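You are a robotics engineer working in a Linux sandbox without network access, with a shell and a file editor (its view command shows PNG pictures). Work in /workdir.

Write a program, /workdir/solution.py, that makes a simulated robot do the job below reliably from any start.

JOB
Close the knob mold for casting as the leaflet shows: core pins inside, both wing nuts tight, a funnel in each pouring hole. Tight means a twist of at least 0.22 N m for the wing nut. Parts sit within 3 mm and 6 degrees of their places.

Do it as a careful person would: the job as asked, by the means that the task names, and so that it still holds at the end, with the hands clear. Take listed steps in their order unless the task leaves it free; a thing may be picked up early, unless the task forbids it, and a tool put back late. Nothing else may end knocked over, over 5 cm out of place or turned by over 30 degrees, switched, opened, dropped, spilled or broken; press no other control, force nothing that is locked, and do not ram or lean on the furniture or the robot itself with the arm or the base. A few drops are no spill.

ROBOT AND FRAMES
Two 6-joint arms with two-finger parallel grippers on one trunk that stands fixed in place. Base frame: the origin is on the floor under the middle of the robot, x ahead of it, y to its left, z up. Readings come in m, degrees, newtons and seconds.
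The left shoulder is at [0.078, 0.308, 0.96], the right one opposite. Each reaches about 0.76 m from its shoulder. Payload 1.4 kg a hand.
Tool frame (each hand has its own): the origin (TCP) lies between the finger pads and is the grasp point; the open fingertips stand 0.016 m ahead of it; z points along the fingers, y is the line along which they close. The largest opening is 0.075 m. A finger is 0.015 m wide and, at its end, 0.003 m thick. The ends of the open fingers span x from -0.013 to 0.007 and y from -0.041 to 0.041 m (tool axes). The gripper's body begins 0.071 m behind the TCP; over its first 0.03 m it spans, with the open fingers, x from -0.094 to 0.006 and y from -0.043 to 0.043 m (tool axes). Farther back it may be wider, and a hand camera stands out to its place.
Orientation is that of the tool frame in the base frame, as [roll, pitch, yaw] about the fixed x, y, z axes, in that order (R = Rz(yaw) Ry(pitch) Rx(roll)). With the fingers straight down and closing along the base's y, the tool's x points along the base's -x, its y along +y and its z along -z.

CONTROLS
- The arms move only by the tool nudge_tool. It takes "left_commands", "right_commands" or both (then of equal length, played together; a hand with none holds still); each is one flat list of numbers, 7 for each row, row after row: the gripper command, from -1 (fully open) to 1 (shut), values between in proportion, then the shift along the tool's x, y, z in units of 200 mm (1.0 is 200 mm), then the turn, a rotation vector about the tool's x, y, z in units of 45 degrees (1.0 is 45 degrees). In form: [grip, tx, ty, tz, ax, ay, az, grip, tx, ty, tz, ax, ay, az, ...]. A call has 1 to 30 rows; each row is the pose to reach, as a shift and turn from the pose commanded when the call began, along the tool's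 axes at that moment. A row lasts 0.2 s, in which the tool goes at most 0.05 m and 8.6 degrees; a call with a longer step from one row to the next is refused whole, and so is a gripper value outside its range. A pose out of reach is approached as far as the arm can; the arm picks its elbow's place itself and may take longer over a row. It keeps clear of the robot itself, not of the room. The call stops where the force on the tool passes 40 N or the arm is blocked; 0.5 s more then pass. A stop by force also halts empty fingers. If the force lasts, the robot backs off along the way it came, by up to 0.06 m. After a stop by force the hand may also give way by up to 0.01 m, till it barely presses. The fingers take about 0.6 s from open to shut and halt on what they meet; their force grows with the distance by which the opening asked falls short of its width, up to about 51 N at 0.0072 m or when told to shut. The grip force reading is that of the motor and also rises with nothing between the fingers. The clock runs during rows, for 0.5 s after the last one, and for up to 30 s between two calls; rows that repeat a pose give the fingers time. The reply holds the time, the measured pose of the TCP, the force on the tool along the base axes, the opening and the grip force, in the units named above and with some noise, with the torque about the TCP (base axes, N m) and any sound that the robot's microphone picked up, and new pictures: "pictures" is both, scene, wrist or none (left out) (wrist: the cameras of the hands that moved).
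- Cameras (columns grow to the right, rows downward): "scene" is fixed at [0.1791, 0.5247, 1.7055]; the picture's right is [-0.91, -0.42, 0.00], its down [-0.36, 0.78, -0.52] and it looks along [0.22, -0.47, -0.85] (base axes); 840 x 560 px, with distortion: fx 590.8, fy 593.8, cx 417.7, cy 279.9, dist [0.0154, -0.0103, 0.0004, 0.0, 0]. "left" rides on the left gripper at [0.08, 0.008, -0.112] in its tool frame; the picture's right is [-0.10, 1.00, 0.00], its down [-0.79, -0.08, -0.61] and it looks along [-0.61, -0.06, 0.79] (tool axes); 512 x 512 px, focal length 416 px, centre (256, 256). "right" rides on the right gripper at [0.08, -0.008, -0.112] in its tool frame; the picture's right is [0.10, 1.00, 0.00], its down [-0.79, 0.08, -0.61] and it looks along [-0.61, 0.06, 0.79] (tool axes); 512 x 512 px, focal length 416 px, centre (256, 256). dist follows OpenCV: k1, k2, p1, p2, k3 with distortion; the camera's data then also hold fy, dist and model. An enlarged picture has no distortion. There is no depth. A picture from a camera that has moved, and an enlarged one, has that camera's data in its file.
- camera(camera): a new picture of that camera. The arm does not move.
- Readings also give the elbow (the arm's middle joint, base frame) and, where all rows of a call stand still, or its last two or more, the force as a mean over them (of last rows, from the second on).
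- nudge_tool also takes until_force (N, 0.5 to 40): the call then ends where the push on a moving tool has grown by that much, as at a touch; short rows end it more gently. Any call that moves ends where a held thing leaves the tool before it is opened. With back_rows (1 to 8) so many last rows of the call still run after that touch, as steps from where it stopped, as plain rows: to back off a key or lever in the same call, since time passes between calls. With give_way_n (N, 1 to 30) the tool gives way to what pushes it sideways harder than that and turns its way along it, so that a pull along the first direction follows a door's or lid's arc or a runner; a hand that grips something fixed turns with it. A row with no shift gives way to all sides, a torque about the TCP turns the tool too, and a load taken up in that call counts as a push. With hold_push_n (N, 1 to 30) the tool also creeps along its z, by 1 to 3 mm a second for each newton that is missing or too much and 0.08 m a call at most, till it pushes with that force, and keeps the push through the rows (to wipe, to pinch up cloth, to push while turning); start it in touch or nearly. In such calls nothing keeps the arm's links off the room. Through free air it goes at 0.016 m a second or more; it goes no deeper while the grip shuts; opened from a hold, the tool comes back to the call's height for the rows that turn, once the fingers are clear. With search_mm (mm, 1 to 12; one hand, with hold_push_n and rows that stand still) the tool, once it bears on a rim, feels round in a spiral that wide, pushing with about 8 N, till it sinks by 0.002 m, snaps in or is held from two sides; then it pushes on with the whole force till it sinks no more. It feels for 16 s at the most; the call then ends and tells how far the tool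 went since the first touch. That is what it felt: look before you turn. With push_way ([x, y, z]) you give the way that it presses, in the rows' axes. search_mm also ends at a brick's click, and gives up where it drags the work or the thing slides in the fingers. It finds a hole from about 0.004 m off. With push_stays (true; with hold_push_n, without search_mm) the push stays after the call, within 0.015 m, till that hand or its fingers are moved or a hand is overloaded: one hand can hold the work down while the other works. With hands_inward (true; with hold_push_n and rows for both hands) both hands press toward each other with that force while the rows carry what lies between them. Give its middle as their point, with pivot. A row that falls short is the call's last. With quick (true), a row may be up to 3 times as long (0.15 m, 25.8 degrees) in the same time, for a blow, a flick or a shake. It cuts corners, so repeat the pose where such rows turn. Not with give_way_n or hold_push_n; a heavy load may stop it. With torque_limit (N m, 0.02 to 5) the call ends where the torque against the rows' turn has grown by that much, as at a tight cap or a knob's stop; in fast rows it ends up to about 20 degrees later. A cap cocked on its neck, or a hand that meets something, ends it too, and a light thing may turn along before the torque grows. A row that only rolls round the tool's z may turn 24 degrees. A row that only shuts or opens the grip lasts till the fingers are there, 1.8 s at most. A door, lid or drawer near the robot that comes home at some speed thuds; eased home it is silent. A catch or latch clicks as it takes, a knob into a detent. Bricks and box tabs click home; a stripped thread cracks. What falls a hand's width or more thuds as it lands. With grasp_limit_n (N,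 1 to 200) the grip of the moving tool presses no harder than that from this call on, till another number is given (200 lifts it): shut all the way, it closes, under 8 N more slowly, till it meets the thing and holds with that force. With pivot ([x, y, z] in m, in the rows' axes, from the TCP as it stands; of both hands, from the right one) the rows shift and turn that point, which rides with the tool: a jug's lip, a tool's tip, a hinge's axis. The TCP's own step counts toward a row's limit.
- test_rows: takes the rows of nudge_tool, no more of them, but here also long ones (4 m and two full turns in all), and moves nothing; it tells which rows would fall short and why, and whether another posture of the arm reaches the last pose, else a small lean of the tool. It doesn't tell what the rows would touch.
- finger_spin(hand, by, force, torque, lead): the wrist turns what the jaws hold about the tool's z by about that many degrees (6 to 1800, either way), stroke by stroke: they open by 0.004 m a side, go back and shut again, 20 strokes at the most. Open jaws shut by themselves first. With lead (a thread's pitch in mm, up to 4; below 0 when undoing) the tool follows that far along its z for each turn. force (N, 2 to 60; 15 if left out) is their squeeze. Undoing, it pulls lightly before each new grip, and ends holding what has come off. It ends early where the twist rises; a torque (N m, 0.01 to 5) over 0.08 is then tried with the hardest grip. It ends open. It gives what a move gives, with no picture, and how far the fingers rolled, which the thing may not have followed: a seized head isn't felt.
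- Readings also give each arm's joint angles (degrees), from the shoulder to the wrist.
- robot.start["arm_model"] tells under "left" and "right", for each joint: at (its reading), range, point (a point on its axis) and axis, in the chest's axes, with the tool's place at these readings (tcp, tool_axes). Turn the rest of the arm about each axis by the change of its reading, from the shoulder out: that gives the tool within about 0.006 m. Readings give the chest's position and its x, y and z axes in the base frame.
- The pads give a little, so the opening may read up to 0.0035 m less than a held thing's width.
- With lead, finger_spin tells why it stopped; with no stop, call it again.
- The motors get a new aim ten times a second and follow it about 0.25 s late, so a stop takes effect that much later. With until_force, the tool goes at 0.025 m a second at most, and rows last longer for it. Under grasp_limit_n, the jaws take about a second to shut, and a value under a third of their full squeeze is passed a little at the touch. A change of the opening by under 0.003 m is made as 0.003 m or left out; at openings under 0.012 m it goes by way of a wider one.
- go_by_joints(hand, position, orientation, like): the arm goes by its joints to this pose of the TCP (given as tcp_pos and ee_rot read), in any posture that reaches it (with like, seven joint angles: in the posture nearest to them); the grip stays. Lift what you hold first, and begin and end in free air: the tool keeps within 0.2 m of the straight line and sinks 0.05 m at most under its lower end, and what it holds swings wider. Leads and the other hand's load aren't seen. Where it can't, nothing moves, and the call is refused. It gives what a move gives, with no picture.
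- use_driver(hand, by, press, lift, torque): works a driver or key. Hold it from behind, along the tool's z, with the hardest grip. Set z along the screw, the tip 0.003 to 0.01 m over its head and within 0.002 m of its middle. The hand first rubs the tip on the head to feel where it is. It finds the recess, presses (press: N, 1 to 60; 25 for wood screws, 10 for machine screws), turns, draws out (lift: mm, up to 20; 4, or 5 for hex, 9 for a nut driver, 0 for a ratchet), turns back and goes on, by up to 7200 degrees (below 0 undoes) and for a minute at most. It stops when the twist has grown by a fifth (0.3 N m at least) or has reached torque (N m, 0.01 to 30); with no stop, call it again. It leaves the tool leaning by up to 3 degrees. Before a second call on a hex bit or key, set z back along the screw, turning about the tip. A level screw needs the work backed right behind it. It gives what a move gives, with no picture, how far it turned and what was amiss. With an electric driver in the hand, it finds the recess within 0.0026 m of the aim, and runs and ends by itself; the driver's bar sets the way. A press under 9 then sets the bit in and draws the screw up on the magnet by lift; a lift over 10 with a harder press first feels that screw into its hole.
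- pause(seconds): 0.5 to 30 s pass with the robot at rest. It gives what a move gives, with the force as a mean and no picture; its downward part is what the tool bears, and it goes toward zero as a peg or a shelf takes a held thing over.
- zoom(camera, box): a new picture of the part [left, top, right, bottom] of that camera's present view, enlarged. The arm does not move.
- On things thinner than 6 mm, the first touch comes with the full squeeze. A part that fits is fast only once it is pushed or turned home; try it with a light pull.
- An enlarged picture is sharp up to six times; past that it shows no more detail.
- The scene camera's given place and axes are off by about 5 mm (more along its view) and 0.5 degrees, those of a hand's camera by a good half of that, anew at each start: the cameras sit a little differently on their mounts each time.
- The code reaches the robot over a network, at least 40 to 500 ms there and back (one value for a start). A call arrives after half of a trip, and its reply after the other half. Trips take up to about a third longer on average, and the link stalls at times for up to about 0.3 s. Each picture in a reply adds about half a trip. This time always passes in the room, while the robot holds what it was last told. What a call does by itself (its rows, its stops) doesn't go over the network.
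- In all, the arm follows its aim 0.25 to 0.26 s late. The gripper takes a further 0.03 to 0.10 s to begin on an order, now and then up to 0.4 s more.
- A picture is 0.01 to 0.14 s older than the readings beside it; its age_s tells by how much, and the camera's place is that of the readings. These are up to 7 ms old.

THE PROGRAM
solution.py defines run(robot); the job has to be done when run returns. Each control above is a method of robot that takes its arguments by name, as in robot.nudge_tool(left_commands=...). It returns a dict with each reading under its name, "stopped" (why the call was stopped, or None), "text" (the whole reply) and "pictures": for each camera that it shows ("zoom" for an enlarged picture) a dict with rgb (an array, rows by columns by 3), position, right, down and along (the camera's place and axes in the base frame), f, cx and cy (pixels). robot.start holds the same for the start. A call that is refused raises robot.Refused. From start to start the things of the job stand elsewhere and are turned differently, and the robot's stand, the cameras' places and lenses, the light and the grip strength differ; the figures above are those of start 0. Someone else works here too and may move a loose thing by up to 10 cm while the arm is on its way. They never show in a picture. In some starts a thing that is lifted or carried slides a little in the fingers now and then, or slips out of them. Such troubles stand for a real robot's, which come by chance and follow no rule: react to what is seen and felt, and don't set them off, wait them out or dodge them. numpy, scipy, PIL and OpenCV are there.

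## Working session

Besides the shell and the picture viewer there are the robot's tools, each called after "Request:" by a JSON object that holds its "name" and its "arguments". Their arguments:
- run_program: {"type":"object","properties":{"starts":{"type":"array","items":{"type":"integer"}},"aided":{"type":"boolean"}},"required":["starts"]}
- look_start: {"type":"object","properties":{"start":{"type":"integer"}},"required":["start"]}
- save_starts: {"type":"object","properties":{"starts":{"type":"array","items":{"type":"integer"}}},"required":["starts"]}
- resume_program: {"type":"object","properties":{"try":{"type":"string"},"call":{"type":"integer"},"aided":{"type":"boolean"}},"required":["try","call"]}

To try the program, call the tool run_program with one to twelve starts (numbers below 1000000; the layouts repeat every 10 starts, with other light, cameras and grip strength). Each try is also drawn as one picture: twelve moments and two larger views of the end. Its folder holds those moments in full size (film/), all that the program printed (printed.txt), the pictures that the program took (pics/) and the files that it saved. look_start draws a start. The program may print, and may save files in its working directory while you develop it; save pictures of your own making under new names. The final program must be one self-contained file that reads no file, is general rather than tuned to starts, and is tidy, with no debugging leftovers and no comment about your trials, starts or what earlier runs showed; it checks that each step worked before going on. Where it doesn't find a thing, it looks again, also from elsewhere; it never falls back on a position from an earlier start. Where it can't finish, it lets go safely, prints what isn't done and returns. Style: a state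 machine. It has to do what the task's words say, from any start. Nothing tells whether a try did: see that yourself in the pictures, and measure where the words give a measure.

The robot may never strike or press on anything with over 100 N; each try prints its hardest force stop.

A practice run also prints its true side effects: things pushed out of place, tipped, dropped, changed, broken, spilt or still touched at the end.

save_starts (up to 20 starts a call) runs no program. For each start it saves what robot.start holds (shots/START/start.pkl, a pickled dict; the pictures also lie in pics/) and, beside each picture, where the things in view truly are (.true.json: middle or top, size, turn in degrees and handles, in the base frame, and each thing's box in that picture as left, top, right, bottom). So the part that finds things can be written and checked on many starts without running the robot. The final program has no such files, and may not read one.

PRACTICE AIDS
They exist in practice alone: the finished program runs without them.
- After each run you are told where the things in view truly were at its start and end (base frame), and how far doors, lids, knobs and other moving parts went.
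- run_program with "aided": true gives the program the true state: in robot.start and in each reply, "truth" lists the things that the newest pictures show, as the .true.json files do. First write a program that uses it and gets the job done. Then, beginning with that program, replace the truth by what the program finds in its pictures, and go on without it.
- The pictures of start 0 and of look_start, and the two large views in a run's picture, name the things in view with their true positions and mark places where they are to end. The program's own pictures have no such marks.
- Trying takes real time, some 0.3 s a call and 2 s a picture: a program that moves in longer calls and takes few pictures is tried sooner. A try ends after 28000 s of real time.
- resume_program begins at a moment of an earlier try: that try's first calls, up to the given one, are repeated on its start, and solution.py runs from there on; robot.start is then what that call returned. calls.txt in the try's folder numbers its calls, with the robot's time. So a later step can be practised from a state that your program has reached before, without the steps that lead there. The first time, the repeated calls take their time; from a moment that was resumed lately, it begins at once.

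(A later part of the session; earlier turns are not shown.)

```bash
cd /workdir && cat src/n_bench.py src/p_nuts.py
```

```text
# ---------------------------------------------------------------- handling the parts

def upright(kind, T, goal):
    """The pose at a goal that is turned least from T, among those that look the same."""
    if kind.round or kind is NUT:
        return frame(aligning(T[:3, 2], goal[:3, 2]) @ T[:3, :3], goal[:3, 3])
    return min(goal @ kind.twins, key=lambda G: norm(gap(G, T)[3:]))


class Insertion:
    """The steps by which a held part is put into its seat."""

    STUD = stud_shape()

    def __init__(self, bench, leg):
        self.bench, self.arm, self.turned = bench, leg.arm, leg.end
        self.kind = leg.arm.load[0].kind
        self.seat = min(bench.free_seats(self.kind), key=lambda S: norm(gap(bench.base.pose @ S, leg.end)[:2]))
        self.entry, self.tries = self.kind.entry, 0
        self.sides = self.arm.sides(self.tool(self.entry))

    def place(self, height):
        return upright(self.kind, self.turned, self.bench.base.pose @ self.seat) @ shift(z=height)

    def tool(self, height):
        return self.place(height) @ inv(self.arm.load[1])

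    def miss(self):
        return gap(self.arm.pose() @ self.arm.load[1], self.place(0))

    def survey(self):
        """See the seat past the held part, from near by."""
        bench, arm, T = self.bench, self.arm, self.tool(self.entry)
        if self.kind.small:
            there = raised(T, 32 * MM)
        else:
            rise = MAT_Z + 0.125 - self.place(self.entry)[2, 3]
            there = max((shift(*(T[:3, 1] * side + rise * EZ)) @ T for side in (-0.05, 0.05)), key=arm.room)
        bench.travel(arm, raised(there, 0.012))
        arm.stroke(there, self.sides, 12 * MM)
        bench.look(arm, True)
        if self.kind is NUT:
            self.spot_stud()
        if min(arm.room(self.tool(0)), arm.room(self.tool(self.entry + 20 * MM))) < 0:
            raise Setback(f'the {self.kind.name} has turned in the fingers')
        if not self.kind.small:
            bench.travel(arm, self.tool(self.entry + 25 * MM))
        arm.droop_gain[:] = 0.8

    def spot_stud(self):
        """The plate has play on the studs, so the stud itself is measured."""
        bench = self.bench
        foot = bench.base.pose @ shift(*self.seat[:2, 3])
        view = bench.screen(self.arm.picture(apply(foot, [(x, x, 0.083 + z) for x in (-0.02, 0.02) for z in (-0.02, 0.02)])), bench.base)
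        fit = best_of(fit_pose([view], self.STUD, foot @ shift(x, y), spread((1, 1, 0.01), 0.01), MM, None, foot)
                      for x, y in product((-0.7 * MM, 0, 0.7 * MM), repeat=2))
        note('stud', fit.support, fit.count, gap(fit.pose, foot))
        trace('stud', view, [(self.STUD, fit.pose), (bench.mold(), bench.base.pose)])
        if fit.support > 0.5 and norm(gap(fit.pose, foot)[:2]) < 2 * MM:
            self.seat = shift(*(inv(bench.base.pose) @ fit.pose)[:2, 3], self.seat[2, 3])

    def gauge(self, gain):
        """A small part that bears on the rim tells how far from the camera it is held."""
        arm = self.arm
        thing, hold = arm.load
        ray = unit(thing.pose[:3, 3] - (arm.pose() @ arm.mount)[:3, 3])
        deeper = gain * np.clip(self.miss()[2] - self.entry, -4 * MM, 4 * MM) / -ray[2]
        arm.load = thing, inv(arm.pose()) @ shift(*(deeper * ray)) @ arm.pose() @ hold

    def touch_rim(self):
        self.arm.stroke(self.tool(self.entry - 5 * MM) @ shift(y=5 * MM), self.sides, 25 * MM, free=False)
        self.bench.look(self.arm)
        note('gauge', self.miss(), self.arm.value('ft_force').tolist())
        self.gauge(1.0)

    def hover(self, most):
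        """Come down to just over the entry, till that repeats well."""
        for count in range(most):
            self.arm.stroke(self.tool(self.entry + 3 * MM), self.sides)
            self.bench.look(self.arm)
            note('hover', self.miss())
            if norm(self.miss()[:2]) < (0.9 if count else 0.5) * MM:
                break

    def enter(self):
        """Lower the part into its guide, with each try a little farther off the aim. Tells whether it is in."""
        arm = self.arm
        aim, inside = self.entry - np.array((9, 4.2) if self.entry > 8 * MM else (6, 2.2)) * MM
        aside = 0.5 * MM * np.sqrt(max(self.tries - 1, 0)) * np.array([np.cos(2.4 * self.tries), np.sin(2.4 * self.tries)])
        self.tries += 1
        arm.stroke(shift(*aside) @ self.tool(aim), self.sides, self.entry + 20 * MM - aim, free=False)
        note('down', self.miss(), arm.value('ft_force').tolist())
        if self.miss()[2] > inside - 1.2 * MM:
            self.bench.look(arm)
            note('seen', self.miss())
        height = self.miss()[2]
        if height > inside + MM and self.kind.small:
            self.gauge(0.6)
        return height <= inside

    def press(self):
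        """Push the part home; the plate is let go just short, with the fingertips clear of the half beneath it."""
        end = 3 * MM if self.kind is PLATE else -7 * MM
        self.arm.glide(shift(*self.miss()[:2]) @ self.tool(end), 5 * MM, free=False)
        note('seat', self.miss(), self.arm.value('ft_force').tolist())


class Bench(Finder):
    """Taking parts up, carrying them and putting them in."""

    def __init__(self, robot):
        super().__init__(robot)
        self.grasped = []       # arm and pose of the tool for each grasp so far; they aren't liked a second time
        self.lost_at = None

    def lose(self, thing):
        self.things.remove(thing)
        self.lost_at = thing.middle()

    def plan(self, thing, relief, grasps, outset):
        kind = thing.kind
        twins = PIN.twins if kind is NUT else kind.twins
        poses = [self.base.pose @ seat @ twin for seat in self.free_seats(kind) for twin in twins]
        goal = Station(self.arms, relief, grasps, poses, slack={PLATE: 12, PIN: -1}.get(kind, 4) * MM)
        leg = plan_carry(self.arms, relief, kind, grasps, outset, goal)
        leg and note('plan', kind.name, leg.arm.hand, leg.cost, leg.final, 'w', leg.grasp.width, 'lean put', 180 - tilt(leg.end @ leg.grasp.pose) / DEG, 'part tilt', tilt(leg.end) / DEG)
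        return leg

    def plan_taking(self, thing):
        """The first leg for a resting thing, or None."""
        relief, grasps = self.relief(thing), thing.kind.grasps
        lift = relief.lift(thing)
        source = Station(self.arms, relief, grasps, thing.kind.equals(raised(thing.pose, lift)))
        for arm, T in self.grasped:
            tools = source.tools[self.arms.index(arm)]
            alike = np.linalg.norm(tools[:, :3, :3] - T[:3, :3], axis=(1, 2)) < 0.25
            source.costs[self.arms.index(arm)] += 2 * (alike & (np.linalg.norm(tools[:, :3, 3] - T[:3, 3], axis=1) < 0.015))
        leg = self.plan(thing, relief, grasps, source.costs)
        if leg:
            leg.thing = thing
            leg.start = raised(source.parts[self.arms.index(leg.arm), grasps.index(leg.grasp)], -lift)
        return leg

    def plan_onward(self, leg, final):
        """The leg for a thing as it truly sits in the fingers."""
        (thing, hold), grasp = leg.arm.load, leg.grasp
        grasps = [*thing.kind.grasps, Grasp(inv(hold), grasp.width, grasp.opening, 0, final and grasp.final, grasp.up)]
        outset = np.full((2, len(grasps)), np.inf)
        outset[self.arms.index(leg.arm), -1] = 0
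        return self.plan(thing, self.relief(), grasps, outset)

    # -- taking up and letting go

    def approach(self, leg):
        """Go over a thing and look at it. Returns where to close the fingers, or None if the plan no longer fits."""
        arm, thing, pose, kind = leg.arm, leg.thing, leg.start, leg.thing.kind
        arm.grip = 1 - 2 * leg.grasp.opening / 0.075
        self.travel(arm, raised(pose @ leg.grasp.pose, 0.05))
        if not self.spot(arm, thing, 0.02):
            self.lose(thing)
            raise Setback(f'the {kind.name} is not where it was')
        now = min(kind.equals(thing.pose), key=lambda P: norm(gap(P, pose)[3:]))
        if kind.round and tilt(thing.pose) < 25 * DEG:
            now = upright(kind, pose, thing.pose)
        change = gap(now @ shift(*kind.middle), pose @ shift(*kind.middle))
        note('approach', change, 'lean', 180 - tilt(now @ leg.grasp.pose) / DEG)
        if norm(change[:2]) > 12 * MM or norm(change[3:]) > 10 * DEG or arm.room(now @ leg.grasp.pose) < DEG:
            return None
        thing.pose = now if kind.round else min(thing.pose @ kind.twins, key=lambda P: norm(gap(P, now)[3:]))
        return now @ leg.grasp.pose

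    def take(self, leg, T):
        arm, thing = leg.arm, leg.thing
        self.grasped.append((arm, T))
        arm.glide(raised(T, 0.03))
        if not arm.reach(T, 1.5 * MM, 2) and norm(gap(arm.pose(), T)[:3]) > 4.5 * MM:
            note('short', gap(arm.pose(), T))
            raise Setback(f'the fingers did not get to the {thing.kind.name}')
        arm.set_opening(0)
        note('closed', arm.opening(), arm.value('finger_force'), gap(arm.pose(), T))
        if not leg.grasp.holds(arm.opening()):
            arm.set_opening(max(leg.grasp.opening, arm.opening() + 6 * MM))
            raise Setback(f'the fingers missed the {thing.kind.name}')
        hold = inv(arm.pose()) @ thing.pose
        hold[1, 3] -= (inv(arm.pose()) @ T)[1, 3]
        arm.load = thing, hold
        arm.droop_gain[:] = 0.8
        arm.glide(raised(arm.pose(), 0.05))
        thing.pose = arm.pose() @ hold
        if leg.grasp.rough:
            return
        view = self.screen(arm.picture(thing.corners(8 * MM)))
        seen = self.spot_load(arm, view, True)
        trace('load', view, [(thing.shape, thing.pose)])
        if not seen:
            raise Setback(f'the {thing.kind.name} sits oddly in the fingers')

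    def release(self, arm, opening):
        thing, hold = arm.load
        thing.pose, thing.shape, arm.load = arm.pose() @ hold, thing.kind.shape, None
        arm.play([arm.read()], free=False)
        arm.set_opening(opening)
        arm.droop_gain[:] = 0.8
        arm.glide(raised(arm.pose(), 0.045))

    def put_down(self, leg):
        """Set the held thing on the mat, to be taken up anew."""
        arm = leg.arm
        thing, hold = arm.load
        T = leg.end @ inv(hold)
        self.travel(arm, raised(T, 0.03))
        arm.glide(raised(T, 0.008))
        arm.glide(raised(T, -0.004), 4 * MM, free=False)
        note('relay', gap(arm.pose(), T), arm.value('ft_force').tolist())
        self.release(arm, leg.grasp.opening)
        if tilt(thing.pose) < 40 * DEG:
            thing.pose = frame(levelled(thing.pose)[:3, :3], (*thing.pose[:2, 3], apply(leg.end, thing.kind.corners)[:, 2].min()))
        if not self.spot(arm, thing, 0.02):
            self.lose(thing)

    def put_back(self, leg):
        """Set the held thing down where it was taken up."""
        thing, hold = leg.arm.load
        end = self.grasped[-1][1] @ hold
        floor, lowest = (apply(T, thing.kind.corners)[:, 2].min() for T in (leg.start, end))
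        self.put_down(Leg(leg.arm, leg.grasp, raised(end, max(floor - lowest, 0)), False, 0))

    # -- putting in

    def look(self, arm, afresh=False):
        """Measure the held thing and the mold in the same pictures."""
        thing, hold = arm.load
        thing.pose = arm.pose() @ hold
        views = [self.screen(arm.picture())]
        if thing.kind.small:
            views.append(self.screen(arm.picture(thing.corners(14 * MM))))
        if not self.spot_load(arm, views[-1]):
            raise Setback(f'the {thing.kind.name} sits oddly in the fingers')
        seen = not afresh and self.spot_mold(views, 0, 1) or self.spot_mold(views, 0.015)
        trace('look', views[-1], [(thing.shape, thing.pose), (self.mold(), self.base.pose)])
        if not seen and (afresh or thing.kind.small):
            raise Setback('the mold is not where it was')
        return views[-1]

    def insert(self, leg):
        """Bring the held thing over its seat, lower it into its guide and press it home. Returns that seat."""
        job = Insertion(self, leg)
        for attempt in range(4):
            job.survey()
            if job.kind is NUT and not attempt:
                job.touch_rim()
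            for hovers in (3, 1, 1, 1):
                job.hover(hovers)
                if job.enter():
                    job.press()
                    self.release(leg.arm, leg.grasp.opening)
                    return inv(self.base.pose) @ job.place(0)
            leg.arm.glide(raised(leg.arm.pose(), 0.02), 8 * MM)
        raise Setback(f'the {job.kind.name} does not go in')

    def check_seat(self, arm, thing, seat):
        """Look at a thing that was let go at a seat, and note it as seated if it is."""
        kind = thing.kind
        thing.seat, thing.pose = seat, self.base.pose @ seat
        views = [arm.picture()] + ([arm.picture(thing.corners(0.02))] if kind.small else [])
        self.spot_mold(views, 0.006)
        thing.seat = None
        self.spot_mold(views, 0, 1)
        place = thing.pose = self.base.pose @ seat
        found = search_pose(views[-1], kind.shape, [place], 6 * MM, thing, level=False)
        prior = spread((1, 1, 2), (3, 3, 3)) if kind.small else spread(2, 2)
        fit = best_of(fit_pose(views[-1:], kind.shape, T, prior, 3 * MM, thing, place) for T in [place, *(T for _, T in found)])
        off = inv(place) @ fit.pose
        note('PLACED', kind.name, fit.support, fit.count, gap(off, np.eye(4)))
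        trace('placed', views[-1], [(kind.shape, fit.pose), (self.mold(), self.base.pose)])
        if fit.support < 0.55 or not likely(views[-1], kind, fit.pose):
            self.lose(thing)
            raise Setback(f'the {kind.name} did not stay in its place')
        if norm(off[:2, 3]) > 3.5 * MM or off[2, 3] > 3 * MM or tilt(off) > (6 if kind.small else 1.5) * DEG:
            thing.pose = fit.pose
            raise Setback(f'the {kind.name} does not sit right')
        thing.seat = seat if kind.small else seat @ flat(off)
        thing.pose = self.base.pose @ thing.seat


# ---------------------------------------------------------------- turning the wing nuts

class Fitter(Bench):
    """Turns a nut with both fingertips, a little apart, against its wings: half a turn to a stroke."""

    ROLLS = np.arange(105, -106, -15)
    PITCH = 1.25 * MM
    LOWEST = PLATE.seats[0][2, 3] + PLATE_TOP * MM
    THREADED = NUT.seats[0][2, 3] - 3 * MM
    TWIST = 0.5         # N m; up to 0.2 of that is the friction of wrist and fingertips, and 0.22 counts as tight

    def circuit(self, arm, nut, height):
        """Poses for one stroke with the fingertips at a height, each leaning outward as far as the arm needs; None if it can't."""
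        centre = apply(self.base.pose, (*nut.seat[:2, 3], height))
        out = unit((centre - arm.chain.foot) * (1, 1, 0))
        poses = np.array([[shift(*centre) @ turn(np.cross(out, EZ), lean * DEG) @ tool_turn(heading(out) / DEG + roll)
                           @ shift(3 * MM, 0, -15 * MM) for lean in range(0, 37, 2)] for roll in self.ROLLS])
        able = np.minimum(arm.room(poses), arm.room(raised(poses, 0.02)) + 2 * DEG) > 4 * DEG
        return poses[np.arange(len(poses)), able.argmax(1)] if able.any(1).all() else None

    def visit(self, nut):
        """Bring the better placed hand over a nut, and measure the nut's height and the way its wings point."""
        options = [(arm, self.circuit(arm, nut, nut.seat[2, 3] + 8 * MM)) for arm in self.arms]
        options = [(arm, poses) for arm, poses in options if poses is not None]
        if not options:
            raise Setback('a wing nut is out of reach')
        arm, poses = min(options, key=lambda option: norm(nut.pose[:2, 3] - option[0].chain.foot[:2])
                         - 0.05 * (option[0] in self.working))
        arm.grip = 1 - 2 * 0.026 / 0.075
        self.travel(arm, raised(poses[len(poses) // 2], 0.03))
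        self.spot_nut(arm, nut)
        return arm

    def spot_nut(self, arm, nut):
        """Measure a nut on its stud; returns how far it has been screwed on since it was last seen, within half a turn."""
        views = [arm.picture()]
        if not self.spot_mold(views, 0.02):
            raise Setback('the mold is not where it was')
        views.append(arm.picture(nut.corners(14 * MM)))
        self.spot_mold(views, 0, 1)
        found = search_pose(views[1], NUT.shape, [nut.pose @ turn(EZ, a * DEG) for a in range(0, 180, 8)], 4 * MM, nut, keep=3)
        fit = best_of(fit_pose(views[1:], NUT.shape, T, spread((1, 1, 1), (1, 1, 8)), 2.5 * MM, nut) for _, T in found)
        on_base = inv(self.base.pose) @ fit.pose
        ray = on_base[:3, 3] - apply(inv(self.base.pose), views[1].pose[:3, 3])
        height = on_base[2, 3] + ray[2] * np.dot(nut.seat[:2, 3] - on_base[:2, 3], ray[:2]) / max(ray[:2] @ ray[:2], 1e-3)
        note('nut', fit.support, (on_base[:3, 3] / MM).round(1).tolist(), height / MM, heading(on_base[:3, 0]) / DEG)
        trace('nut', views[1], [(NUT.shape, fit.pose), (self.mold(), self.base.pose)])
        if fit.support < 0.45:
            if nut.seat[2, 3] > self.THREADED:
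                self.lose(nut)
            raise Setback('a wing nut is not to be seen on its stud')
        turned = wrap(heading(nut.seat[:3, 0]) - heading(on_base[:3, 0]), np.pi)
        nut.seat = frame(flat(on_base)[:3, :3], (*nut.seat[:2, 3], np.clip(height, self.LOWEST, NUT.seats[0][2, 3])))
        nut.pose = self.base.pose @ nut.seat
        return turned

    def engage(self, arm, nut, height):
        """Set the fingertips down behind the wings. Returns the poses of this stroke."""
        poses = self.circuit(arm, nut, height)
        behind = [(heading(T[:3, 1]) - heading(nut.pose[:3, 0])) % np.pi for T in poses]
        poses = poses[next(i for i, angle in enumerate(behind) if 70 * DEG < angle < 112 * DEG):]
        self.travel(arm, raised(poses[0], nut.seat[2, 3] + 0.03 - height))
        arm.glide(poses[0], 12 * MM)
        return poses

    def run_down(self, arm, nut, strokes):
        """Turn a free-running nut by so many strokes. Tells whether it has met resistance."""
        height = nut.seat[2, 3] + 8 * MM
        poses = self.engage(arm, nut, height)
        for count in range(1, strokes + 1):
            stopped = arm.play(arm.lead(arm.joints(poses[1:])), free=False, quick=True, torque_limit=0.2)
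            note('stroke', count, arm.value('wrist_torque').tolist(), stopped)
            if stopped or count == strokes:
                break
            last, poses = poses[-1], self.circuit(arm, nut, height - count * self.PITCH / 2)
            back = [last @ turn(EZ, -15 * DEG), *raised(poses[-2::-2], 0.023), raised(poses[0], 0.023)]
            arm.play(arm.lead(arm.joints(np.array(back))), quick=True)
            arm.glide(poses[0], 12 * MM)
        self.disengage(arm)
        return bool(stopped)

    def tighten(self, arm, nut):
        """One stroke in small steps, with the fingertips bearing on the plate: that closes the mold and keeps it
        from sliding. Tells whether the nut came to withstand the twist."""
        poses = self.engage(arm, nut, self.LOWEST + 3 * MM)
        arm.set_opening(0.021)
        path = [moved(a, gap(b, a) * i / 8) for a, b in zip(poses, poses[1:]) for i in range(8)] + [poses[-1]]
        at, tight, log = 0, False, []
        while at < len(path) and not tight:
            arm.bear(path[at], 18)
            twist, spread_by = arm.value('wrist_torque')[2], arm.value('finger_force')
            strayed = norm(apply(inv(path[at]) @ arm.pose(), (0, 0, 0.015))[:2])
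            log.append('%.2f/%.0f/%.0f/%.0f' % (twist, spread_by, arm.value('ft_force')[2], strayed / MM))
            tight = twist > self.TWIST + 0.1 or twist > self.TWIST and spread_by > 9
            if strayed > 8 * MM and twist < 0.3:
                log.append('C')
                arm.play(arm.lead([arm.joints(raised(path[max(at - 4, 0)], MM))]), free=False)
            at += 4 if twist < 0.22 and spread_by < 4 else 2 if twist < 0.33 else 1
        note('twists', *log, gap(arm.pose(), path[min(at, len(path) - 1)]))
        self.disengage(arm)
        return tight

    @staticmethod
    def disengage(arm):
        """Take the fingers off the wings and lift them clear."""
        eased = arm.pose() @ turn(EZ, -18 * DEG)
        for _ in range(3):
            if not arm.play(arm.lead(arm.joints(np.array([eased, raised(eased, 0.015), raised(eased, 0.035)]))), free=False):
                break
```

```bash
cd /workdir && cat src/q_job.py devkit.py mlib.py lay2.py tplan.py lgs.sh ed.py
```

```text
# ---------------------------------------------------------------- the job

class State(Enum):
    CALIBRATE = auto()      # find the clamp base, and learn from it where the arms and cameras truly are
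    SURVEY = auto()         # measure the board, the leaflet and the large parts
    SEARCH = auto()         # look for the parts that are missing
    CHOOSE = auto()         # decide what the leaflet, or a mishap, asks for next
    TAKE = auto()           # take up the chosen part
    RELAY = auto()          # set it on the mat, for a better grasp or for the other hand
    INSERT = auto()         # put it into its seat and see that it sits there
    SCREW = auto()          # run a wing nut down its stud
    TIGHTEN = auto()        # tighten both wing nuts in turn
    AUDIT = auto()          # look at the mold afresh
    RECOVER = auto()        # after a setback, get the hands free and clear
    FINISH = auto()         # park the arms and report
    END = auto()


class Job(Fitter):
    """The state machine: each state has a method that does its work and returns the next state."""

    MOST_SETBACKS, MOST_ROUNDS = 24, 110

    def __init__(self, robot):
        super().__init__(robot)
        self.leg = None
        self.failed = self.trouble = None       # the state that met the last setback, and what that was
        self.setbacks = self.rounds = 0
        self.run_in = set()                     # nuts that are down at the plate
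        self.tight = self.doubted = self.audited = False

    def run(self, state=State.CALIBRATE):
        while state is not State.END:
            try:
                note('>>', state.name)
                state = getattr(self, 'do_' + state.name.lower())()
            except (Setback, self.robot.Refused) as setback:
                note('SETBACK', state.name, setback)
                self.setbacks += 1
                self.trouble = str(setback)
                if state is not State.RECOVER:
                    self.failed = state
                state = State.RECOVER if self.setbacks < self.MOST_SETBACKS else State.FINISH

    def loose(self, *kinds):
        return [thing for thing in self.things if thing.kind in kinds and thing.seat is None]

    def do_calibrate(self):
        if not any(self.find_base(x, y) for x, y in ((0.43, 0.1), (0.5, 0.0), (0.38, 0.2), (0.38, -0.1), (0.52, 0.2))):
            raise Setback('the clamp base is not to be found')
        if not all(self.learn(arm) for arm in self.arms):
            raise Setback('the clamp base is not seen well enough')
        self.place_board(self.base.pose @ turn(EZ, np.pi / 2))
        return State.SURVEY

    def do_survey(self):
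        self.survey()
        return State.SEARCH

    def do_search(self):
        around, self.lost_at = self.lost_at, None
        if around is not None and self.on_mold(around, 0.05):
            self.doubted = True
            self.find_mold()
        self.search(around)
        note('found', [(t.kind.name[-4:], *(t.middle() / MM).round().astype(int).tolist(), round(tilt(t.pose) / DEG)) for t in self.loose(*PARTS)])
        kind = self.due()
        if kind and not self.loose(kind):
            self.setbacks += self.MOST_SETBACKS // 4
            raise Setback(f'a {kind.name} is not to be found')
        for thing in self.loose(kind):
            for seat in self.free_seats(kind):
                off = inv(self.base.pose @ seat) @ thing.pose
                if norm(off[:2, 3]) < 4 * MM and abs(off[2, 3]) < 8 * MM and tilt(off) < 8 * DEG:
                    thing.seat = seat @ flat(off) if kind is NUT else seat
        return State.CHOOSE

    def do_choose(self):
        self.rounds += 1
        kind = self.due()
        strays = [thing for thing in self.loose(*PARTS) if self.on_mold(thing.middle())]
        if self.rounds > self.MOST_ROUNDS:
            return State.FINISH
        if self.lost_at is not None or kind and not self.loose(kind):
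            return State.SEARCH
        if not strays:
            if self.doubted:
                return State.AUDIT
            if set(self.seated(NUT)) - self.run_in:
                return State.SCREW
            if kind in (FUNNEL, None) and not self.tight:
                return State.TIGHTEN
            if kind is None:
                return State.FINISH if self.audited else State.AUDIT
        wanted = strays or self.loose(kind)
        neighbours = [thing for thing in self.loose(*PARTS) if thing not in wanted
                      and norm(thing.middle() - wanted[0].middle()) < 0.13]
        for things in (wanted, neighbours):
            legs = [leg for leg in map(self.plan_taking, things) if leg]
            if legs:
                self.leg = min(legs, key=lambda leg: leg.cost)
                return State.TAKE
        self.lose(wanted[0])
        raise Setback(f'there is no way to take the {wanted[0].kind.name}')

    def do_take(self):
        leg = self.leg
        self.audited = False
        T = self.approach(leg)
        if T is None:
            return State.CHOOSE
        self.take(leg, T)
        onward = self.plan_onward(leg, leg.thing.kind is self.due())
        if onward is None:
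            raise Setback(f'there is no way on with the {leg.thing.kind.name}')
        leg.end = onward.end
        return State.INSERT if onward.final else State.RELAY

    def do_relay(self):
        self.put_down(self.leg)
        return State.CHOOSE

    def do_insert(self):
        self.check_seat(self.leg.arm, self.leg.thing, self.insert(self.leg))
        return State.CHOOSE

    def do_screw(self):
        nut = next(nut for nut in self.seated(NUT) if nut not in self.run_in)
        arm = self.visit(nut)
        for _ in range(5):
            strokes = int((nut.seat[2, 3] - self.LOWEST - 0.8 * MM) / (self.PITCH / 2))
            met = strokes < 1
            if not met:
                met = self.run_down(arm, nut, min(strokes, 6))
                self.spot_nut(arm, nut)
            if met and nut.seat[2, 3] < self.THREADED:
                self.run_in.add(nut)
                return State.CHOOSE
        if nut.seat[2, 3] > self.THREADED + 1.5 * MM:
            nut.seat = None
        raise Setback('a wing nut does not run down its stud')

    def do_tighten(self):
        """Each nut eases as the other one is turned, so they take turns till neither gives any more."""
        nuts, held = self.seated(NUT), False
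        for count in range(16):
            nut = nuts[count % 2]
            arm = self.visit(nut)
            holds = self.tighten(arm, nut)
            turned = self.spot_nut(arm, nut)
            note('tighten', arm.hand, holds, turned / DEG)
            if held and holds and abs(turned) < 8 * DEG:
                self.tight = True
                return State.CHOOSE
            held = holds
        raise Setback('the wing nuts do not get tight')

    def do_audit(self):
        """Check the uppermost parts in the mold: these are the ones that a mishap can have shifted."""
        arm = self.find_mold()
        for thing in next((things for things in map(self.seated, PARTS[::-1]) if things), []):
            if thing.kind is NUT:
                self.visit(thing)
            else:
                self.check_seat(arm, thing, thing.seat)
        self.doubted, self.audited = False, True
        return State.CHOOSE

    def do_recover(self):
        for arm in self.arms:
            if arm.load:
                arm.set_opening(0)
                if arm.opening() < 2 * MM:
                    (thing, hold), arm.load = arm.load, None
                    thing.pose, thing.shape = arm.pose() @ hold, thing.kind.shape
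                    self.lose(thing)
            if arm.pose()[2, 3] < MAT_Z + 0.125:
                arm.glide(raised(arm.pose(), 0.045))
            if arm.load:
                self.put_back(self.leg)
        self.doubted |= self.failed in (State.INSERT, State.SCREW, State.TIGHTEN)
        return self.failed if self.failed in (State.CALIBRATE, State.SURVEY) else State.CHOOSE

    def do_finish(self):
        for arm in sorted(self.arms, key=lambda arm: arm not in self.working):
            for step in (lambda: arm.load and self.put_back(self.leg), lambda: self.park(arm)):
                try:
                    step()
                except (Setback, self.robot.Refused) as setback:
                    self.trouble, arm.load = str(setback), None
        undone = [f'{len(self.free_seats(kind))} x {kind.name} not in place' for kind in PARTS if self.free_seats(kind)]
        undone += [] if self.tight else ['wing nuts not tight']
        if undone:
            print(f'Not done: {", ".join(undone)}. Last trouble: {self.trouble}.')
        else:
            print('The mold is closed: core pins inside, both wing nuts tight, a funnel in each pouring hole.')
        return State.END


# ---- development only
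import pickle
from PIL import Image
np.set_printoptions(precision=2, suppress=True, linewidth=200)
_T = {'n': 0, 'robot': None, 'calls': 0, 'clock': 0}
def _f(w):
    if isinstance(w, np.ndarray) and w.shape == (6,) and np.abs(w).max() < 3.2 and np.abs(w[:3]).max() < 0.12: return str(np.r_[w[:3] / MM, w[3:] / DEG].round(1))
    if isinstance(w, (float, np.floating)): return '%.3g' % w
    return str(w)
def note(*words):
    with open('log.txt', 'a') as f: f.write('[%d %.0fs] ' % (_T['calls'], _T['clock']) + ' '.join(' '.join(_f(w) for w in words).split()).replace('[ ', '[') + '\n')
def trace(tag, view, items):
    img = view.rgb.copy()
    for k, (shape, T) in enumerate(items):
        keep = view.screens; view.screens = [s for s in keep if not isinstance(s[0], Thing)]
        W = apply(T, view.visible(shape, T)[0]); view.screens = keep
        for u, v in view.project(W): cv2.circle(img, (int(u * 16), int(v * 16)), 13, [(255, 0, 0), (0, 255, 0), (255, 255, 0), (0, 0, 255), (255, 0, 255), (0, 255, 255)][k % 6], -1, cv2.LINE_AA, 4)
    _T['n'] += 1
    Image.fromarray(img).save('t%04d_%03d_%s.jpg' % (_T['calls'], _T['n'], tag), quality=88)
class Spy:
    def __init__(s, robot): s.r = robot; s.start = robot.start; s.Refused = robot.Refused; s.truth = robot.start.get('truth'); _T['robot'] = s; record('start', {}, robot.start)
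    def __getattr__(s, name):
        def call(**k):
            r = getattr(s.r, name)(**k); _T['calls'] += 1; _T['clock'] = r.get('clock', _T['clock']); s.last = r
            if r.get('truth'): s.truth = r['truth']
            record(name, k, r)
            extra = [l for l in r['text'].split('\n') if not any(l.startswith(p) for p in ('clock', 'left_', 'right_', 'chest', 'head pan', 'left joints', 'right joints', 'stops so far'))] if name not in ('camera', 'zoom') else []
            if r.get('stopped') or extra: note('   <%s>' % name, {a: b for a, b in k.items() if 'commands' not in a}, ' / '.join(extra)[:300])
            return r
        return call
KN = {'pink mold half': PINK, 'teal mold half': TEAL, 'clamp plate': PLATE, 'core pin': PIN, 'small funnel': FUNNEL, 'wing nut': NUT, 'clamp base': BASE}
def thing_of(e):
    k = KN[e['name']]; T = turn(EZ, e['yaw'] * DEG) @ turn(EX, e['tilt'] * DEG); T[:3, 3] = np.array(e['centre']) - T[:3, :3] @ k.middle; return Thing(k, T)
def from_truth(cell, L):
    b = [e for e in L if 'base' in e['name']][0]['centre']
    cell.board = Thing(BOARD, shift(b[0] + 0.01, b[1], MAT_Z))
    cell.things = [thing_of(e) for e in L if e['name'] in KN] + [cell.board, Thing(LEAFLET, shift(b[0] + 0.22, b[1], TABLE_Z))]
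    cell.base = [t for t in cell.things if t.kind is BASE][0]; cell.base.pose[2, 3] = MAT_Z
def truth_of(name):
    return [(np.array(e['centre']) / MM).round(1).tolist() + [e.get('yaw'), e.get('tilt')] for e in _T['robot'].truth if name in e['name']]
def saved_layout():
    import os, re
    return pickle.load(open('/workdir/layouts.pkl', 'rb'))[int(re.search(r'start(\d+)', os.getcwd()).group(1)) % 10]
def record(name, k, r):
    if _T.get('replay'): return
    r = dict(r); r['pictures'] = {c: {**p, 'rgb': cv2.imencode('.png', np.ascontiguousarray(p['rgb']), [cv2.IMWRITE_PNG_COMPRESSION, 1])[1]} for c, p in (r.get('pictures') or {}).items()}
    with open('tape.pkl', 'ab') as f: pickle.dump((name, k, r), f)
def save(cell,tag):
    st={'arms':[{k:v for k,v in a.__dict__.items() if k in('errors','mount','aim','friction','droop','droop_gain','grip')} for a in cell.arms],
        'load':[(cell.things.index(a.load[0]),a.load[1]) if a.load else None for a in cell.arms],'working':[a in cell.working for a in cell.arms],
        'things':[(t.kind.name,t.pose,t.seat) for t in cell.things],'calls':_T['calls'],'start':{k:v for k,v in cell.robot.start.items()} if not _T.get('saved') else None,
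        'job':{k:v for k,v in cell.__dict__.items() if k in('lost_at','tight','doubted','audited','setbacks','rounds')},'run_in':[cell.things.index(t) for t in cell.run_in],
        'grasped':[(cell.arms.index(a),T) for a,T in cell.grasped]}
    if st['start']: pickle.dump(st['start'],open('state_start.pkl','wb')); _T['saved']=True
    st['start']=None; pickle.dump(st,open(f'state_{tag}.pkl','wb'))
def restore(robot,path):
    import os
    st=pickle.load(open(path,'rb')); now=robot.start; robot.start=st['start'] or pickle.load(open(os.path.dirname(path)+'/state_start.pkl','rb')); cell=Job(robot); cell.things=[]
    K={k.name:k for k in (PINK,TEAL,PLATE,PIN,FUNNEL,NUT,BASE,BOARD,LEAFLET)}
    for n,p,s in st['things']: t=Thing(K[n],p); t.seat=s; cell.things.append(t)
    cell.base=[t for t in cell.things if t.kind is BASE][0]; cell.board=[t for t in cell.things if t.kind is BOARD][0]
    cell.leaflet=[t for t in cell.things if t.kind is LEAFLET][0]
    for a,d,l in zip(cell.arms,st['arms'],st['load']): a.__dict__.update(d); a.reply=now; a.load=(cell.things[l[0]],l[1]) if l else None
    cell.working={a for a,w in zip(cell.arms,st['working']) if w}; _T['calls']=st['calls']
    cell.__dict__.update(st.get('job',{})); cell.run_in={cell.things[i] for i in st.get('run_in',[])}; cell.grasped=[(cell.arms[i],T) for i,T in st.get('grasped',[])]
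    return cell
from sv import *
import dev, sv
dev.note=lambda *w:None
LF={0:(.244,-.12,6),1:(.24,-.09,4),2:(.222,-.06,-3),3:(.236,-.01,2),4:(.228,-.05,-4),5:(.186,.02,1),6:(.244,-.03,5),7:(.212,-.1,7),8:(.216,.06,0),9:(.194,.09,-2)}
def ideal(i,upto=None):
    cell,views,true=load(RUNS[i],Fitter)
    for a in cell.arms: a.errors=np.zeros(12)
    L=LAY[i]; lf=LF[i]
    b=[e for e in L if 'base' in e['name']][0]['centre']; cell.base.pose=shift(b[0],b[1],MAT_Z)@turn(EZ,np.pi/2); cell.place_board(shift(b[0]+.01,b[1]))
    cell.leaflet.pose=cell.board.pose@shift(lf[0],lf[1],TABLE_Z-MAT_Z)@turn(EZ,lf[2]*DEG)
    cell.things+=[thing_of(e) for e in L if e['name'] in KN and 'base' not in e['name']]
    for k in PARTS[:PARTS.index(upto) if upto else 0]:
        for t in [t for t in cell.things if t.kind is k]:
            t.seat=cell.free_seats(k)[0]; t.seat=raised(t.seat,-0.0075*(k is NUT)); t.pose=cell.base.pose@t.seat
    return cell
from sv import *
import dev, sv
from multiprocessing import Pool
def one(run):
    dev.note=lambda *w:None
    t0=time.time(); cell,views,true=load(run,Fitter)
    for a in cell.arms: a.errors=np.zeros(12)
    L=LAY[int(run[9:])%10]; lf={0:(.244,-.12,6),1:(.24,-.09,4),2:(.222,-.06,-3),3:(.236,-.01,2),4:(.228,-.05,-4),5:(.186,.02,1),6:(.244,-.03,5),7:(.212,-.1,7),8:(.216,.06,0),9:(.194,.09,-2)}[int(run[9:])%10]
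    b=[e for e in L if 'base' in e['name']][0]['centre']; cell.base.pose=shift(b[0],b[1],MAT_Z)@turn(EZ,np.pi/2); cell.place_board(shift(b[0]+.01,b[1]))
    cell.leaflet.pose=cell.board.pose@shift(lf[0],lf[1],TABLE_Z-MAT_Z)@turn(EZ,lf[2]*DEG)
    cell.things+=[thing_of(e) for e in L if e['name'] in KN and 'base' not in e['name']]; s=run[-1]+':'
    for k in PARTS:
        for n in range(8):
            if not cell.free_seats(k): break
            loose=[t for t in cell.things if t.kind is k and t.seat is None]
            legs=[l for l in map(cell.plan_taking,loose) if l]
            if not legs: s+=' %s FAIL;'%k.name[-6:]; t=loose[0]; t.seat=cell.free_seats(k)[0]; t.pose=cell.base.pose@t.seat; continue
            l=min(legs,key=lambda l:l.cost); t=l.thing
            s+=' %s %s%.0f/%.0f>%.0f%s'%(k.name.replace(' mold half','')[-4:],l.arm.hand[0],l.cost*(-1 if l.grasp.rough else 1),180-tilt(l.start@l.grasp.pose)/DEG,180-tilt(l.end@l.grasp.pose)/DEG,';' if l.final else '')
            if l.final:
                t.seat=min(cell.free_seats(k),key=lambda S:norm(gap(cell.base.pose@S,l.end)[:2]))
                if k is NUT: t.seat=raised(t.seat,-0.0075)
                t.pose=cell.base.pose@t.seat
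            else: t.pose=l.end if tilt(l.end)>40*DEG else frame(levelled(l.end)[:3,:3],(*l.end[:2,3],MAT_Z))
    return s+' %.0fs'%(time.time()-t0)
cv2.setNumThreads(1)
with Pool(2) as p:
    for s in p.imap(one,[RUNS[int(i)] for i in (sys.argv[1] if len(sys.argv)>1 else '0123456789')]): print(s,flush=True)
#!/bin/bash
# logs of the last batch: lgs.sh grep-pattern [width]
n=$(ls /workdir/runs | tail -1 | cut -c1-3); for d in /workdir/runs/${n}_*; do echo "== $(basename $d)"; grep -E "$1" $d/log.txt | cut -c1-${2:-200}; done
def sub(path, pairs):
    s=open(path).read()
    for a,b in pairs:
        assert a in s,(path,a[:70])
        s=s.replace(a,b)
    open(path,'w').write(s)
def cut(path,a,b,new):
    s=open(path).read(); i=s.index(a); j=s.index(b,i) if b else len(s); open(path,'w').write(s[:i]+new+s[j:])
```

```bash
cd /workdir && ls runs | tail -15 && for s in 69 66; do echo == $s; grep -E "twists|tighten|\] nut|stroke|SETBACK|>> (SCREW|TIGHTEN)" runs/044_start$s/log.txt | cut -c1-230 | tail -75; done | head -130
```

```text
042_start27
043_start50
043_start53
044_start60
044_start61
044_start62
044_start63
044_start64
044_start65
044_start66
044_start67
044_start68
044_start69
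045_start60
045_start69
== 69
[490 1193s] stroke 2 [-0.01, 0.1, 0.06] None
[493 1202s] stroke 3 [-0.04, 0.06, 0.09] None
[496 1210s] stroke 4 [-0.06, -0.01, 0.09] None
[499 1219s] stroke 5 [0.01, 0.09, 0.1] None
[502 1228s] stroke 6 [-0.01, -0.01, 0.08] None
[505 1230s] nut 0.753 [83.4, 1.2, 82.0] 80.8 1.35
[509 1245s] stroke 1 [-0.05, -0.03, 0.13] None
[512 1254s] stroke 2 [0.02, 0.07, 0.11] None
[515 1262s] stroke 3 [0.01, 0.08, 0.04] None
[518 1271s] stroke 4 [-0.01, 0.0, 0.1] None
[521 1280s] stroke 5 [0.05, 0.05, 0.09] None
[524 1282s] nut 0.772 [83.8, 1.0, 79.8] 77.8 5.37
[533 1312s] SETBACK TAKE there is no way on with the funnel
[549 1347s] SETBACK TAKE there is no way on with the funnel
[566 1384s] SETBACK TAKE there is no way on with the funnel
[584 1432s] SETBACK TAKE there is no way on with the funnel
[603 1481s] SETBACK TAKE there is no way on with the funnel
[619 1518s] SETBACK TAKE there is no way on with the funnel
[636 1566s] SETBACK TAKE there is no way on with the funnel
[654 1611s] SETBACK TAKE there is no way on with the funnel
[670 1648s] SETBACK TAKE there is no way on with the funnel
[686 1685s] SETBACK TAKE there is no way on with the funnel
[702 1720s] SETBACK TAKE there is no way on with the funnel
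[718 1756s] SETBACK TAKE there is no way on with the funnel
[736 1800s] SETBACK TAKE there is no way on with the funnel
[754 1846s] SETBACK TAKE there is no way on with the funnel
[770 1882s] SETBACK TAKE there is no way on with the funnel
[838 2026s] >> SCREW
[841 2030s] nut 0.831 [-82.7, 1.6, 84.9] 83.4 -75.7
[844 2037s] stroke 1 [-0.01, -0.03, 0.1] None
[847 2046s] stroke 2 [-0.03, 0.07, 0.05] None
[850 2055s] stroke 3 [0.01, -0.06, 0.07] None
[853 2063s] stroke 4 [-0.03, -0.06, 0.05] None
[856 2072s] stroke 5 [-0.04, -0.07, 0.07] None
[859 2080s] stroke 6 [-0.04, -0.01, 0.07] None
[862 2082s] nut 0.744 [-80.8, 2.9, 84.2] 79.5 64.3
[866 2097s] stroke 1 [-0.03, -0.02, 0.02] None
[869 2106s] stroke 2 [-0.03, -0.09, 0.07] None
[872 2114s] stroke 3 [-0.03, -0.01, 0.11] None
[875 2116s] nut 0.758 [-81.3, 3.2, 80.5] 75.8 64.7
[875 2116s] >> TIGHTEN
[878 2122s] nut 0.754 [-81.7, 0.6, 77.2] 78.4 -115
[912 2161s] twists 0.01/0/14/5 0.06/0/15/7 0.06/0/14/6 0.15/1/15/7 0.16/1/16/6 0.13/1/15/6 0.13/2/12/7 0.12/3/14/7 0.13/4/14/6 0.11/3/9/5 0.17/4/15/4 0.13/3/10/2 0.16/3/13/1 0.06/1/3/1 0.08/1/13/2 0.10/1/13/3 0.11/1/16/5 0.12/0/14
[915 2163s] nut 0.789 [-82.3, 2.2, 79.3] 77.6 -134
[915 2163s] tighten right False 19.3
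[919 2174s] nut 0.727 [81.4, 1.2, 78.8] 78.1 -175
[954 2216s] twists 0.05/1/14/5 0.10/1/16/5 0.12/2/11/6 0.14/1/15/4 0.01/0/24/4 0.11/2/15/6 0.05/2/11/7 0.10/1/14/8 0.10/0/24/8 C 0.07/0/14/7 0.09/1/12/7 0.08/2/14/8 C 0.06/2/14/3 0.09/2/13/5 0.18/3/11/7 0.13/2/11/8 0.14/1/16/9 C 0
[957 2217s] nut 0.697 [82.9, 1.6, 78.0] 78 172
[957 2217s] tighten left False 13.2
[960 2224s] nut 0.792 [-82.7, 1.9, 78.6] 78 45.9
[984 2252s] twists -0.02/0/15/5 0.05/0/12/6 0.14/0/13/7 0.15/0/13/8 C 0.16/0/16/5 0.13/1/15/6 0.19/2/15/8 0.15/2/17/8 C 0.12/1/15/8 C 0.10/2/14/7 0.15/2/14/8 0.20/2/11/8 C 0.15/1/14/7 0.14/0/14/8 0.12/0/15/6 0.15/0/15/7 0.06/0/14/
[987 2253s] nut 0.767 [-82.6, 0.7, 79.4] 79.5 143
[987 2253s] tighten left False 83.1
[990 2260s] nut 0.747 [81.2, 2.1, 78.3] 76.4 172
[1022 2296s] twists -0.04/0/21/3 0.06/0/20/1 0.09/0/20/1 0.01/0/19/0 0.07/0/20/2 0.06/0/19/2 0.02/0/19/3 0.06/0/20/3 0.05/0/19/3 0.00/0/19/4 0.07/0/20/4 0.03/0/19/4 0.05/0/22/4 0.07/0/23/4 0.10/0/25/6 0.03/0/18/5 0.05/0/20/5 0.02/
[1025 2298s] nut 0.713 [81.7, 0.9, 77.1] 78.4 161
[1025 2298s] tighten left False 10.8
[1028 2304s] nut 0.778 [-82.2, -0.1, 77.4] 78.2 -33.9
[1067 2348s] twists 0.06/0/14/3 0.03/0/10/3 0.07/0/14/2 0.06/1/13/2 0.10/1/15/1 0.08/0/13/1 0.08/0/12/1 0.10/0/14/2 0.03/0/16/3 0.12/0/14/3 0.11/0/14/4 0.19/0/14/6 0.11/0/15/9 C -0.02/0/3/2 0.07/2/16/5 0.20/3/15/4 0.23/3/14/5 0.12
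[1070 2350s] nut 0.745 [-82.4, 0.2, 80.3] 79.3 -35.5
[1070 2350s] tighten left False 1.62
[1073 2356s] nut 0.715 [81.3, 1.5, 78.0] 76.9 -21.8
[1110 2399s] twists -0.04/0/11/5 0.04/1/15/6 0.05/0/16/4 0.09/0/15/3 0.07/0/14/4 0.15/2/15/4 0.09/2/11/6 0.10/1/15/7 0.08/1/10/8 0.13/1/15/9 C 0.07/1/13/5 0.09/2/12/7 0.14/2/11/8 C 0.14/2/14/6 0.13/2/14/7 0.15/2/14/8 C 0.21/1/18/4
[1114 2403s] nut 0.732 [81.6, 1.5, 76.6] 78.7 -1.97
[1114 2403s] tighten left True -19.9
[1117 2408s] nut 0.783 [-83.4, 0.7, 79.2] 80.5 -32.7
[1155 2454s] twists -0.04/0/16/5 0.02/0/17/5 0.06/0/16/4 0.02/0/18/3 0.13/1/14/4 0.05/0/12/5 0.04/0/17/4 0.04/1/15/3 0.06/1/13/2 0.04/0/14/2 0.02/0/12/3 0.04/0/16/4 0.08/0/18/6 0.12/0/14/8 0.12/1/12/8 C 0.12/1/14/4 0.12/2/14/4 0.1
[1158 2456s] nut 0.773 [-82.4, -0.7, 80.9] 78.6 -29.8
[1158 2456s] tighten left False -2.99
[1161 2462s] nut 0.783 [81.3, 2.1, 79.2] 77.1 -0.187
[1170 2479s] twists -0.07/0/19/5 0.10/1/17/3 0.08/2/13/4 0.30/9/16/4 0.50/50/13/5 0.72/50/13/5 [-2.6 3.8 -3.6 1.3 1.1 4.7]
[1173 2480s] nut 0.693 [79.8, 1.0, 77.6] 72.8 -2.01
[1173 2480s] tighten left True 1.82
[1176 2487s] nut 0.362 [-84.4, 0.5, 78.6] 81.2 1.17
[1176 2487s] SETBACK TIGHTEN a wing nut is not to be seen on its stud
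== 66
[255 577s] >> SCREW
[258 583s] nut 0.813 [-82.3, -0.7, 85.2] 86.7 -164
[261 591s] stroke 1 [-0.01, 0.0, 0.06] None
[264 599s] stroke 2 [-0.05, -0.01, 0.06] None
[267 608s] stroke 3 [0.02, 0.04, 0.08] None
[270 617s] stroke 4 [-0.03, 0.02, 0.06] None
[273 625s] stroke 5 [-0.04, -0.07, 0.07] None
[276 634s] stroke 6 [-0.02, 0.07, 0.09] None
[279 636s] nut 0.727 [-80.8, -2.7, 84.1] 79.2 -180
[283 651s] stroke 1 [0.0, 0.07, 0.08] None
[286 660s] stroke 2 [0.02, 0.01, 0.07] None
[289 662s] nut 0.753 [-82.3, -1.6, 79.5] 78.3 0.744
[293 677s] stroke 1 [-0.1, -0.03, 0.06] None
[296 678s] nut 0.78 [-82.5, -1.6, 78.8] 77.8 1.05
[296 678s] SETBACK CHOOSE there is no way to take the wing nut
[299 697s] SETBACK CHOOSE there is no way to take the wing nut
[317 759s] SETBACK TAKE the fingers did not get to the wing nut
[378 909s] >> SCREW
[381 916s] nut 0.747 [82.5, -1.1, 84.2] 85.3 165
[384 928s] stroke 1 [-0.02, -0.03, 0.07] None
[387 937s] stroke 2 [-0.03, 0.0, 0.08] None
[390 946s] stroke 3 [-0.07, -0.05, 0.1] None
[393 955s] stroke 4 [-0.03, -0.02, 0.09] None
[396 963s] stroke 5 [-0.04, -0.01, 0.08] None
[399 972s] stroke 6 [-0.03, 0.08, 0.09] None
[402 974s] nut 0.788 [83.5, -1.0, 82.9] 79.7 22.5
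[406 989s] stroke 1 [-0.06, 0.02, 0.06] None
[409 998s] stroke 2 [-0.05, -0.02, 0.07] None
[412 1007s] stroke 3 [-0.05, -0.06, 0.1] None
[415 1009s] nut 0.884 [82.7, -0.7, 79.8] 78.1 23.6
[415 1009s] >> TIGHTEN
[418 1016s] nut 0.771 [-82.8, -1.1, 79.2] 82 179
[453 1059s] twists 0.08/0/14/3 0.09/0/17/3 0.12/0/16/3 0.19/2/16/3 0.14/1/17/3 0.16/2/17/2 0.13/1/16/3 0.11/2/16/3 0.16/1/17/4 0.10/0/18/3 0.10/0/28/5 0.12/1/16/6 0.11/0/17/7 0.13/0/13/8 C 0.06/0/17/6 0.14/0/16/7 0.13/0/15/8 C 0.0
[456 1060s] nut 0.761 [-79.0, -1.2, 81.9] 76.3 158
[456 1060s] tighten left False 21.7
[459 1069s] nut 0.887 [82.6, 1.5, 79.2] 75.2 24.4
[497 1116s] twists 0.04/0/15/4 0.09/0/16/3 0.24/1/16/4 0.14/1/11/4 0.10/1/16/5 0.19/1/17/6 0.13/1/16/7 0.11/1/16/8 C 0.07/0/16/5 0.09/0/25/6 0.06/0/16/8 0.07/1/22/8 C 0.10/1/15/4 0.13/2/14/6 0.06/1/12/7 0.15/2/12/8 0.10/2/14/9 C 0
[500 1117s] nut 0.757 [81.2, -0.0, 77.6] 79.2 -167
[500 1117s] tighten left False 11.2
[503 1124s] nut 0.755 [-83.9, -0.9, 76.9] 80.6 -22.6
[537 1166s] twists 0.07/0/15/2 0.12/0/16/3 0.15/0/16/3 0.12/0/17/2 0.15/0/16/2 0.12/2/16/3 0.15/3/17/2 0.14/2/17/3 0.14/2/16/3 0.12/0/17/5 0.13/1/27/6 0.09/1/16/7 0.09/1/15/7 0.12/1/15/8 C 0.10/0/17/1 0.11/0/16/0 0.17/0/17/3 0.07/
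[540 1168s] nut 0.798 [-80.8, -0.3, 81.1] 78.8 -24.4
[540 1168s] tighten left False 1.83
[543 1177s] nut 0.861 [81.9, 0.9, 79.8] 77.3 13.6
[578 1220s] twists 0.04/0/12/4 0.09/0/16/4 0.06/0/16/3 0.14/1/16/4 0.16/2/16/5 0.14/1/16/6 0.20/1/16/7 0.22/1/15/8 0.09/1/12/8 C 0.15/1/15/3 0.07/1/12/3 0.14/1/16/5 0.10/1/12/5 0.11/1/23/6 0.11/1/13/8 0.12/2/13/9 C 0.09/1/16/3 0.0
[581 1222s] nut 0.794 [82.1, -0.3, 78.0] 77.8 15.9
[581 1222s] tighten left False -2.22
[584 1228s] nut 0.764 [-82.5, 1.7, 79.7] 77.5 -25
[619 1271s] twists -0.03/0/11/4 0.09/0/15/4 0.11/0/15/4 0.10/0/16/3 0.15/0/16/3 0.13/0/14/2 0.16/0/16/3 0.18/1/16/3 0.19/2/15/3 0.21/2/26/5 0.10/2/15/3 0.19/1/16/3 0.13/1/14/4 0.10/1/12/5 0.15/0/14/6 0.11/0/13/7 0.12/0/16/9 C 0.10
[622 1273s] nut 0.828 [-80.8, 0.1, 78.7] 76.9 -20.2
[622 1273s] tighten left False -4.77
[625 1283s] nut 0.681 [82.8, 1.3, 77.4] 73.8 16.8
[662 1328s] twists 0.04/0/16/5 0.10/0/17/5 0.08/0/16/4 0.10/1/16/5 0.12/1/15/6 0.09/1/16/7 0.17/1/16/8 0.13/1/16/9 C 0.15/0/14/5 0.14/1/26/5 0.13/2/14/6 0.13/1/13/7 0.15/1/17/8 0.16/0/12/9 C 0.06/2/16/7 0.15/1/14/8 C 0.09/1/14/7 0
```

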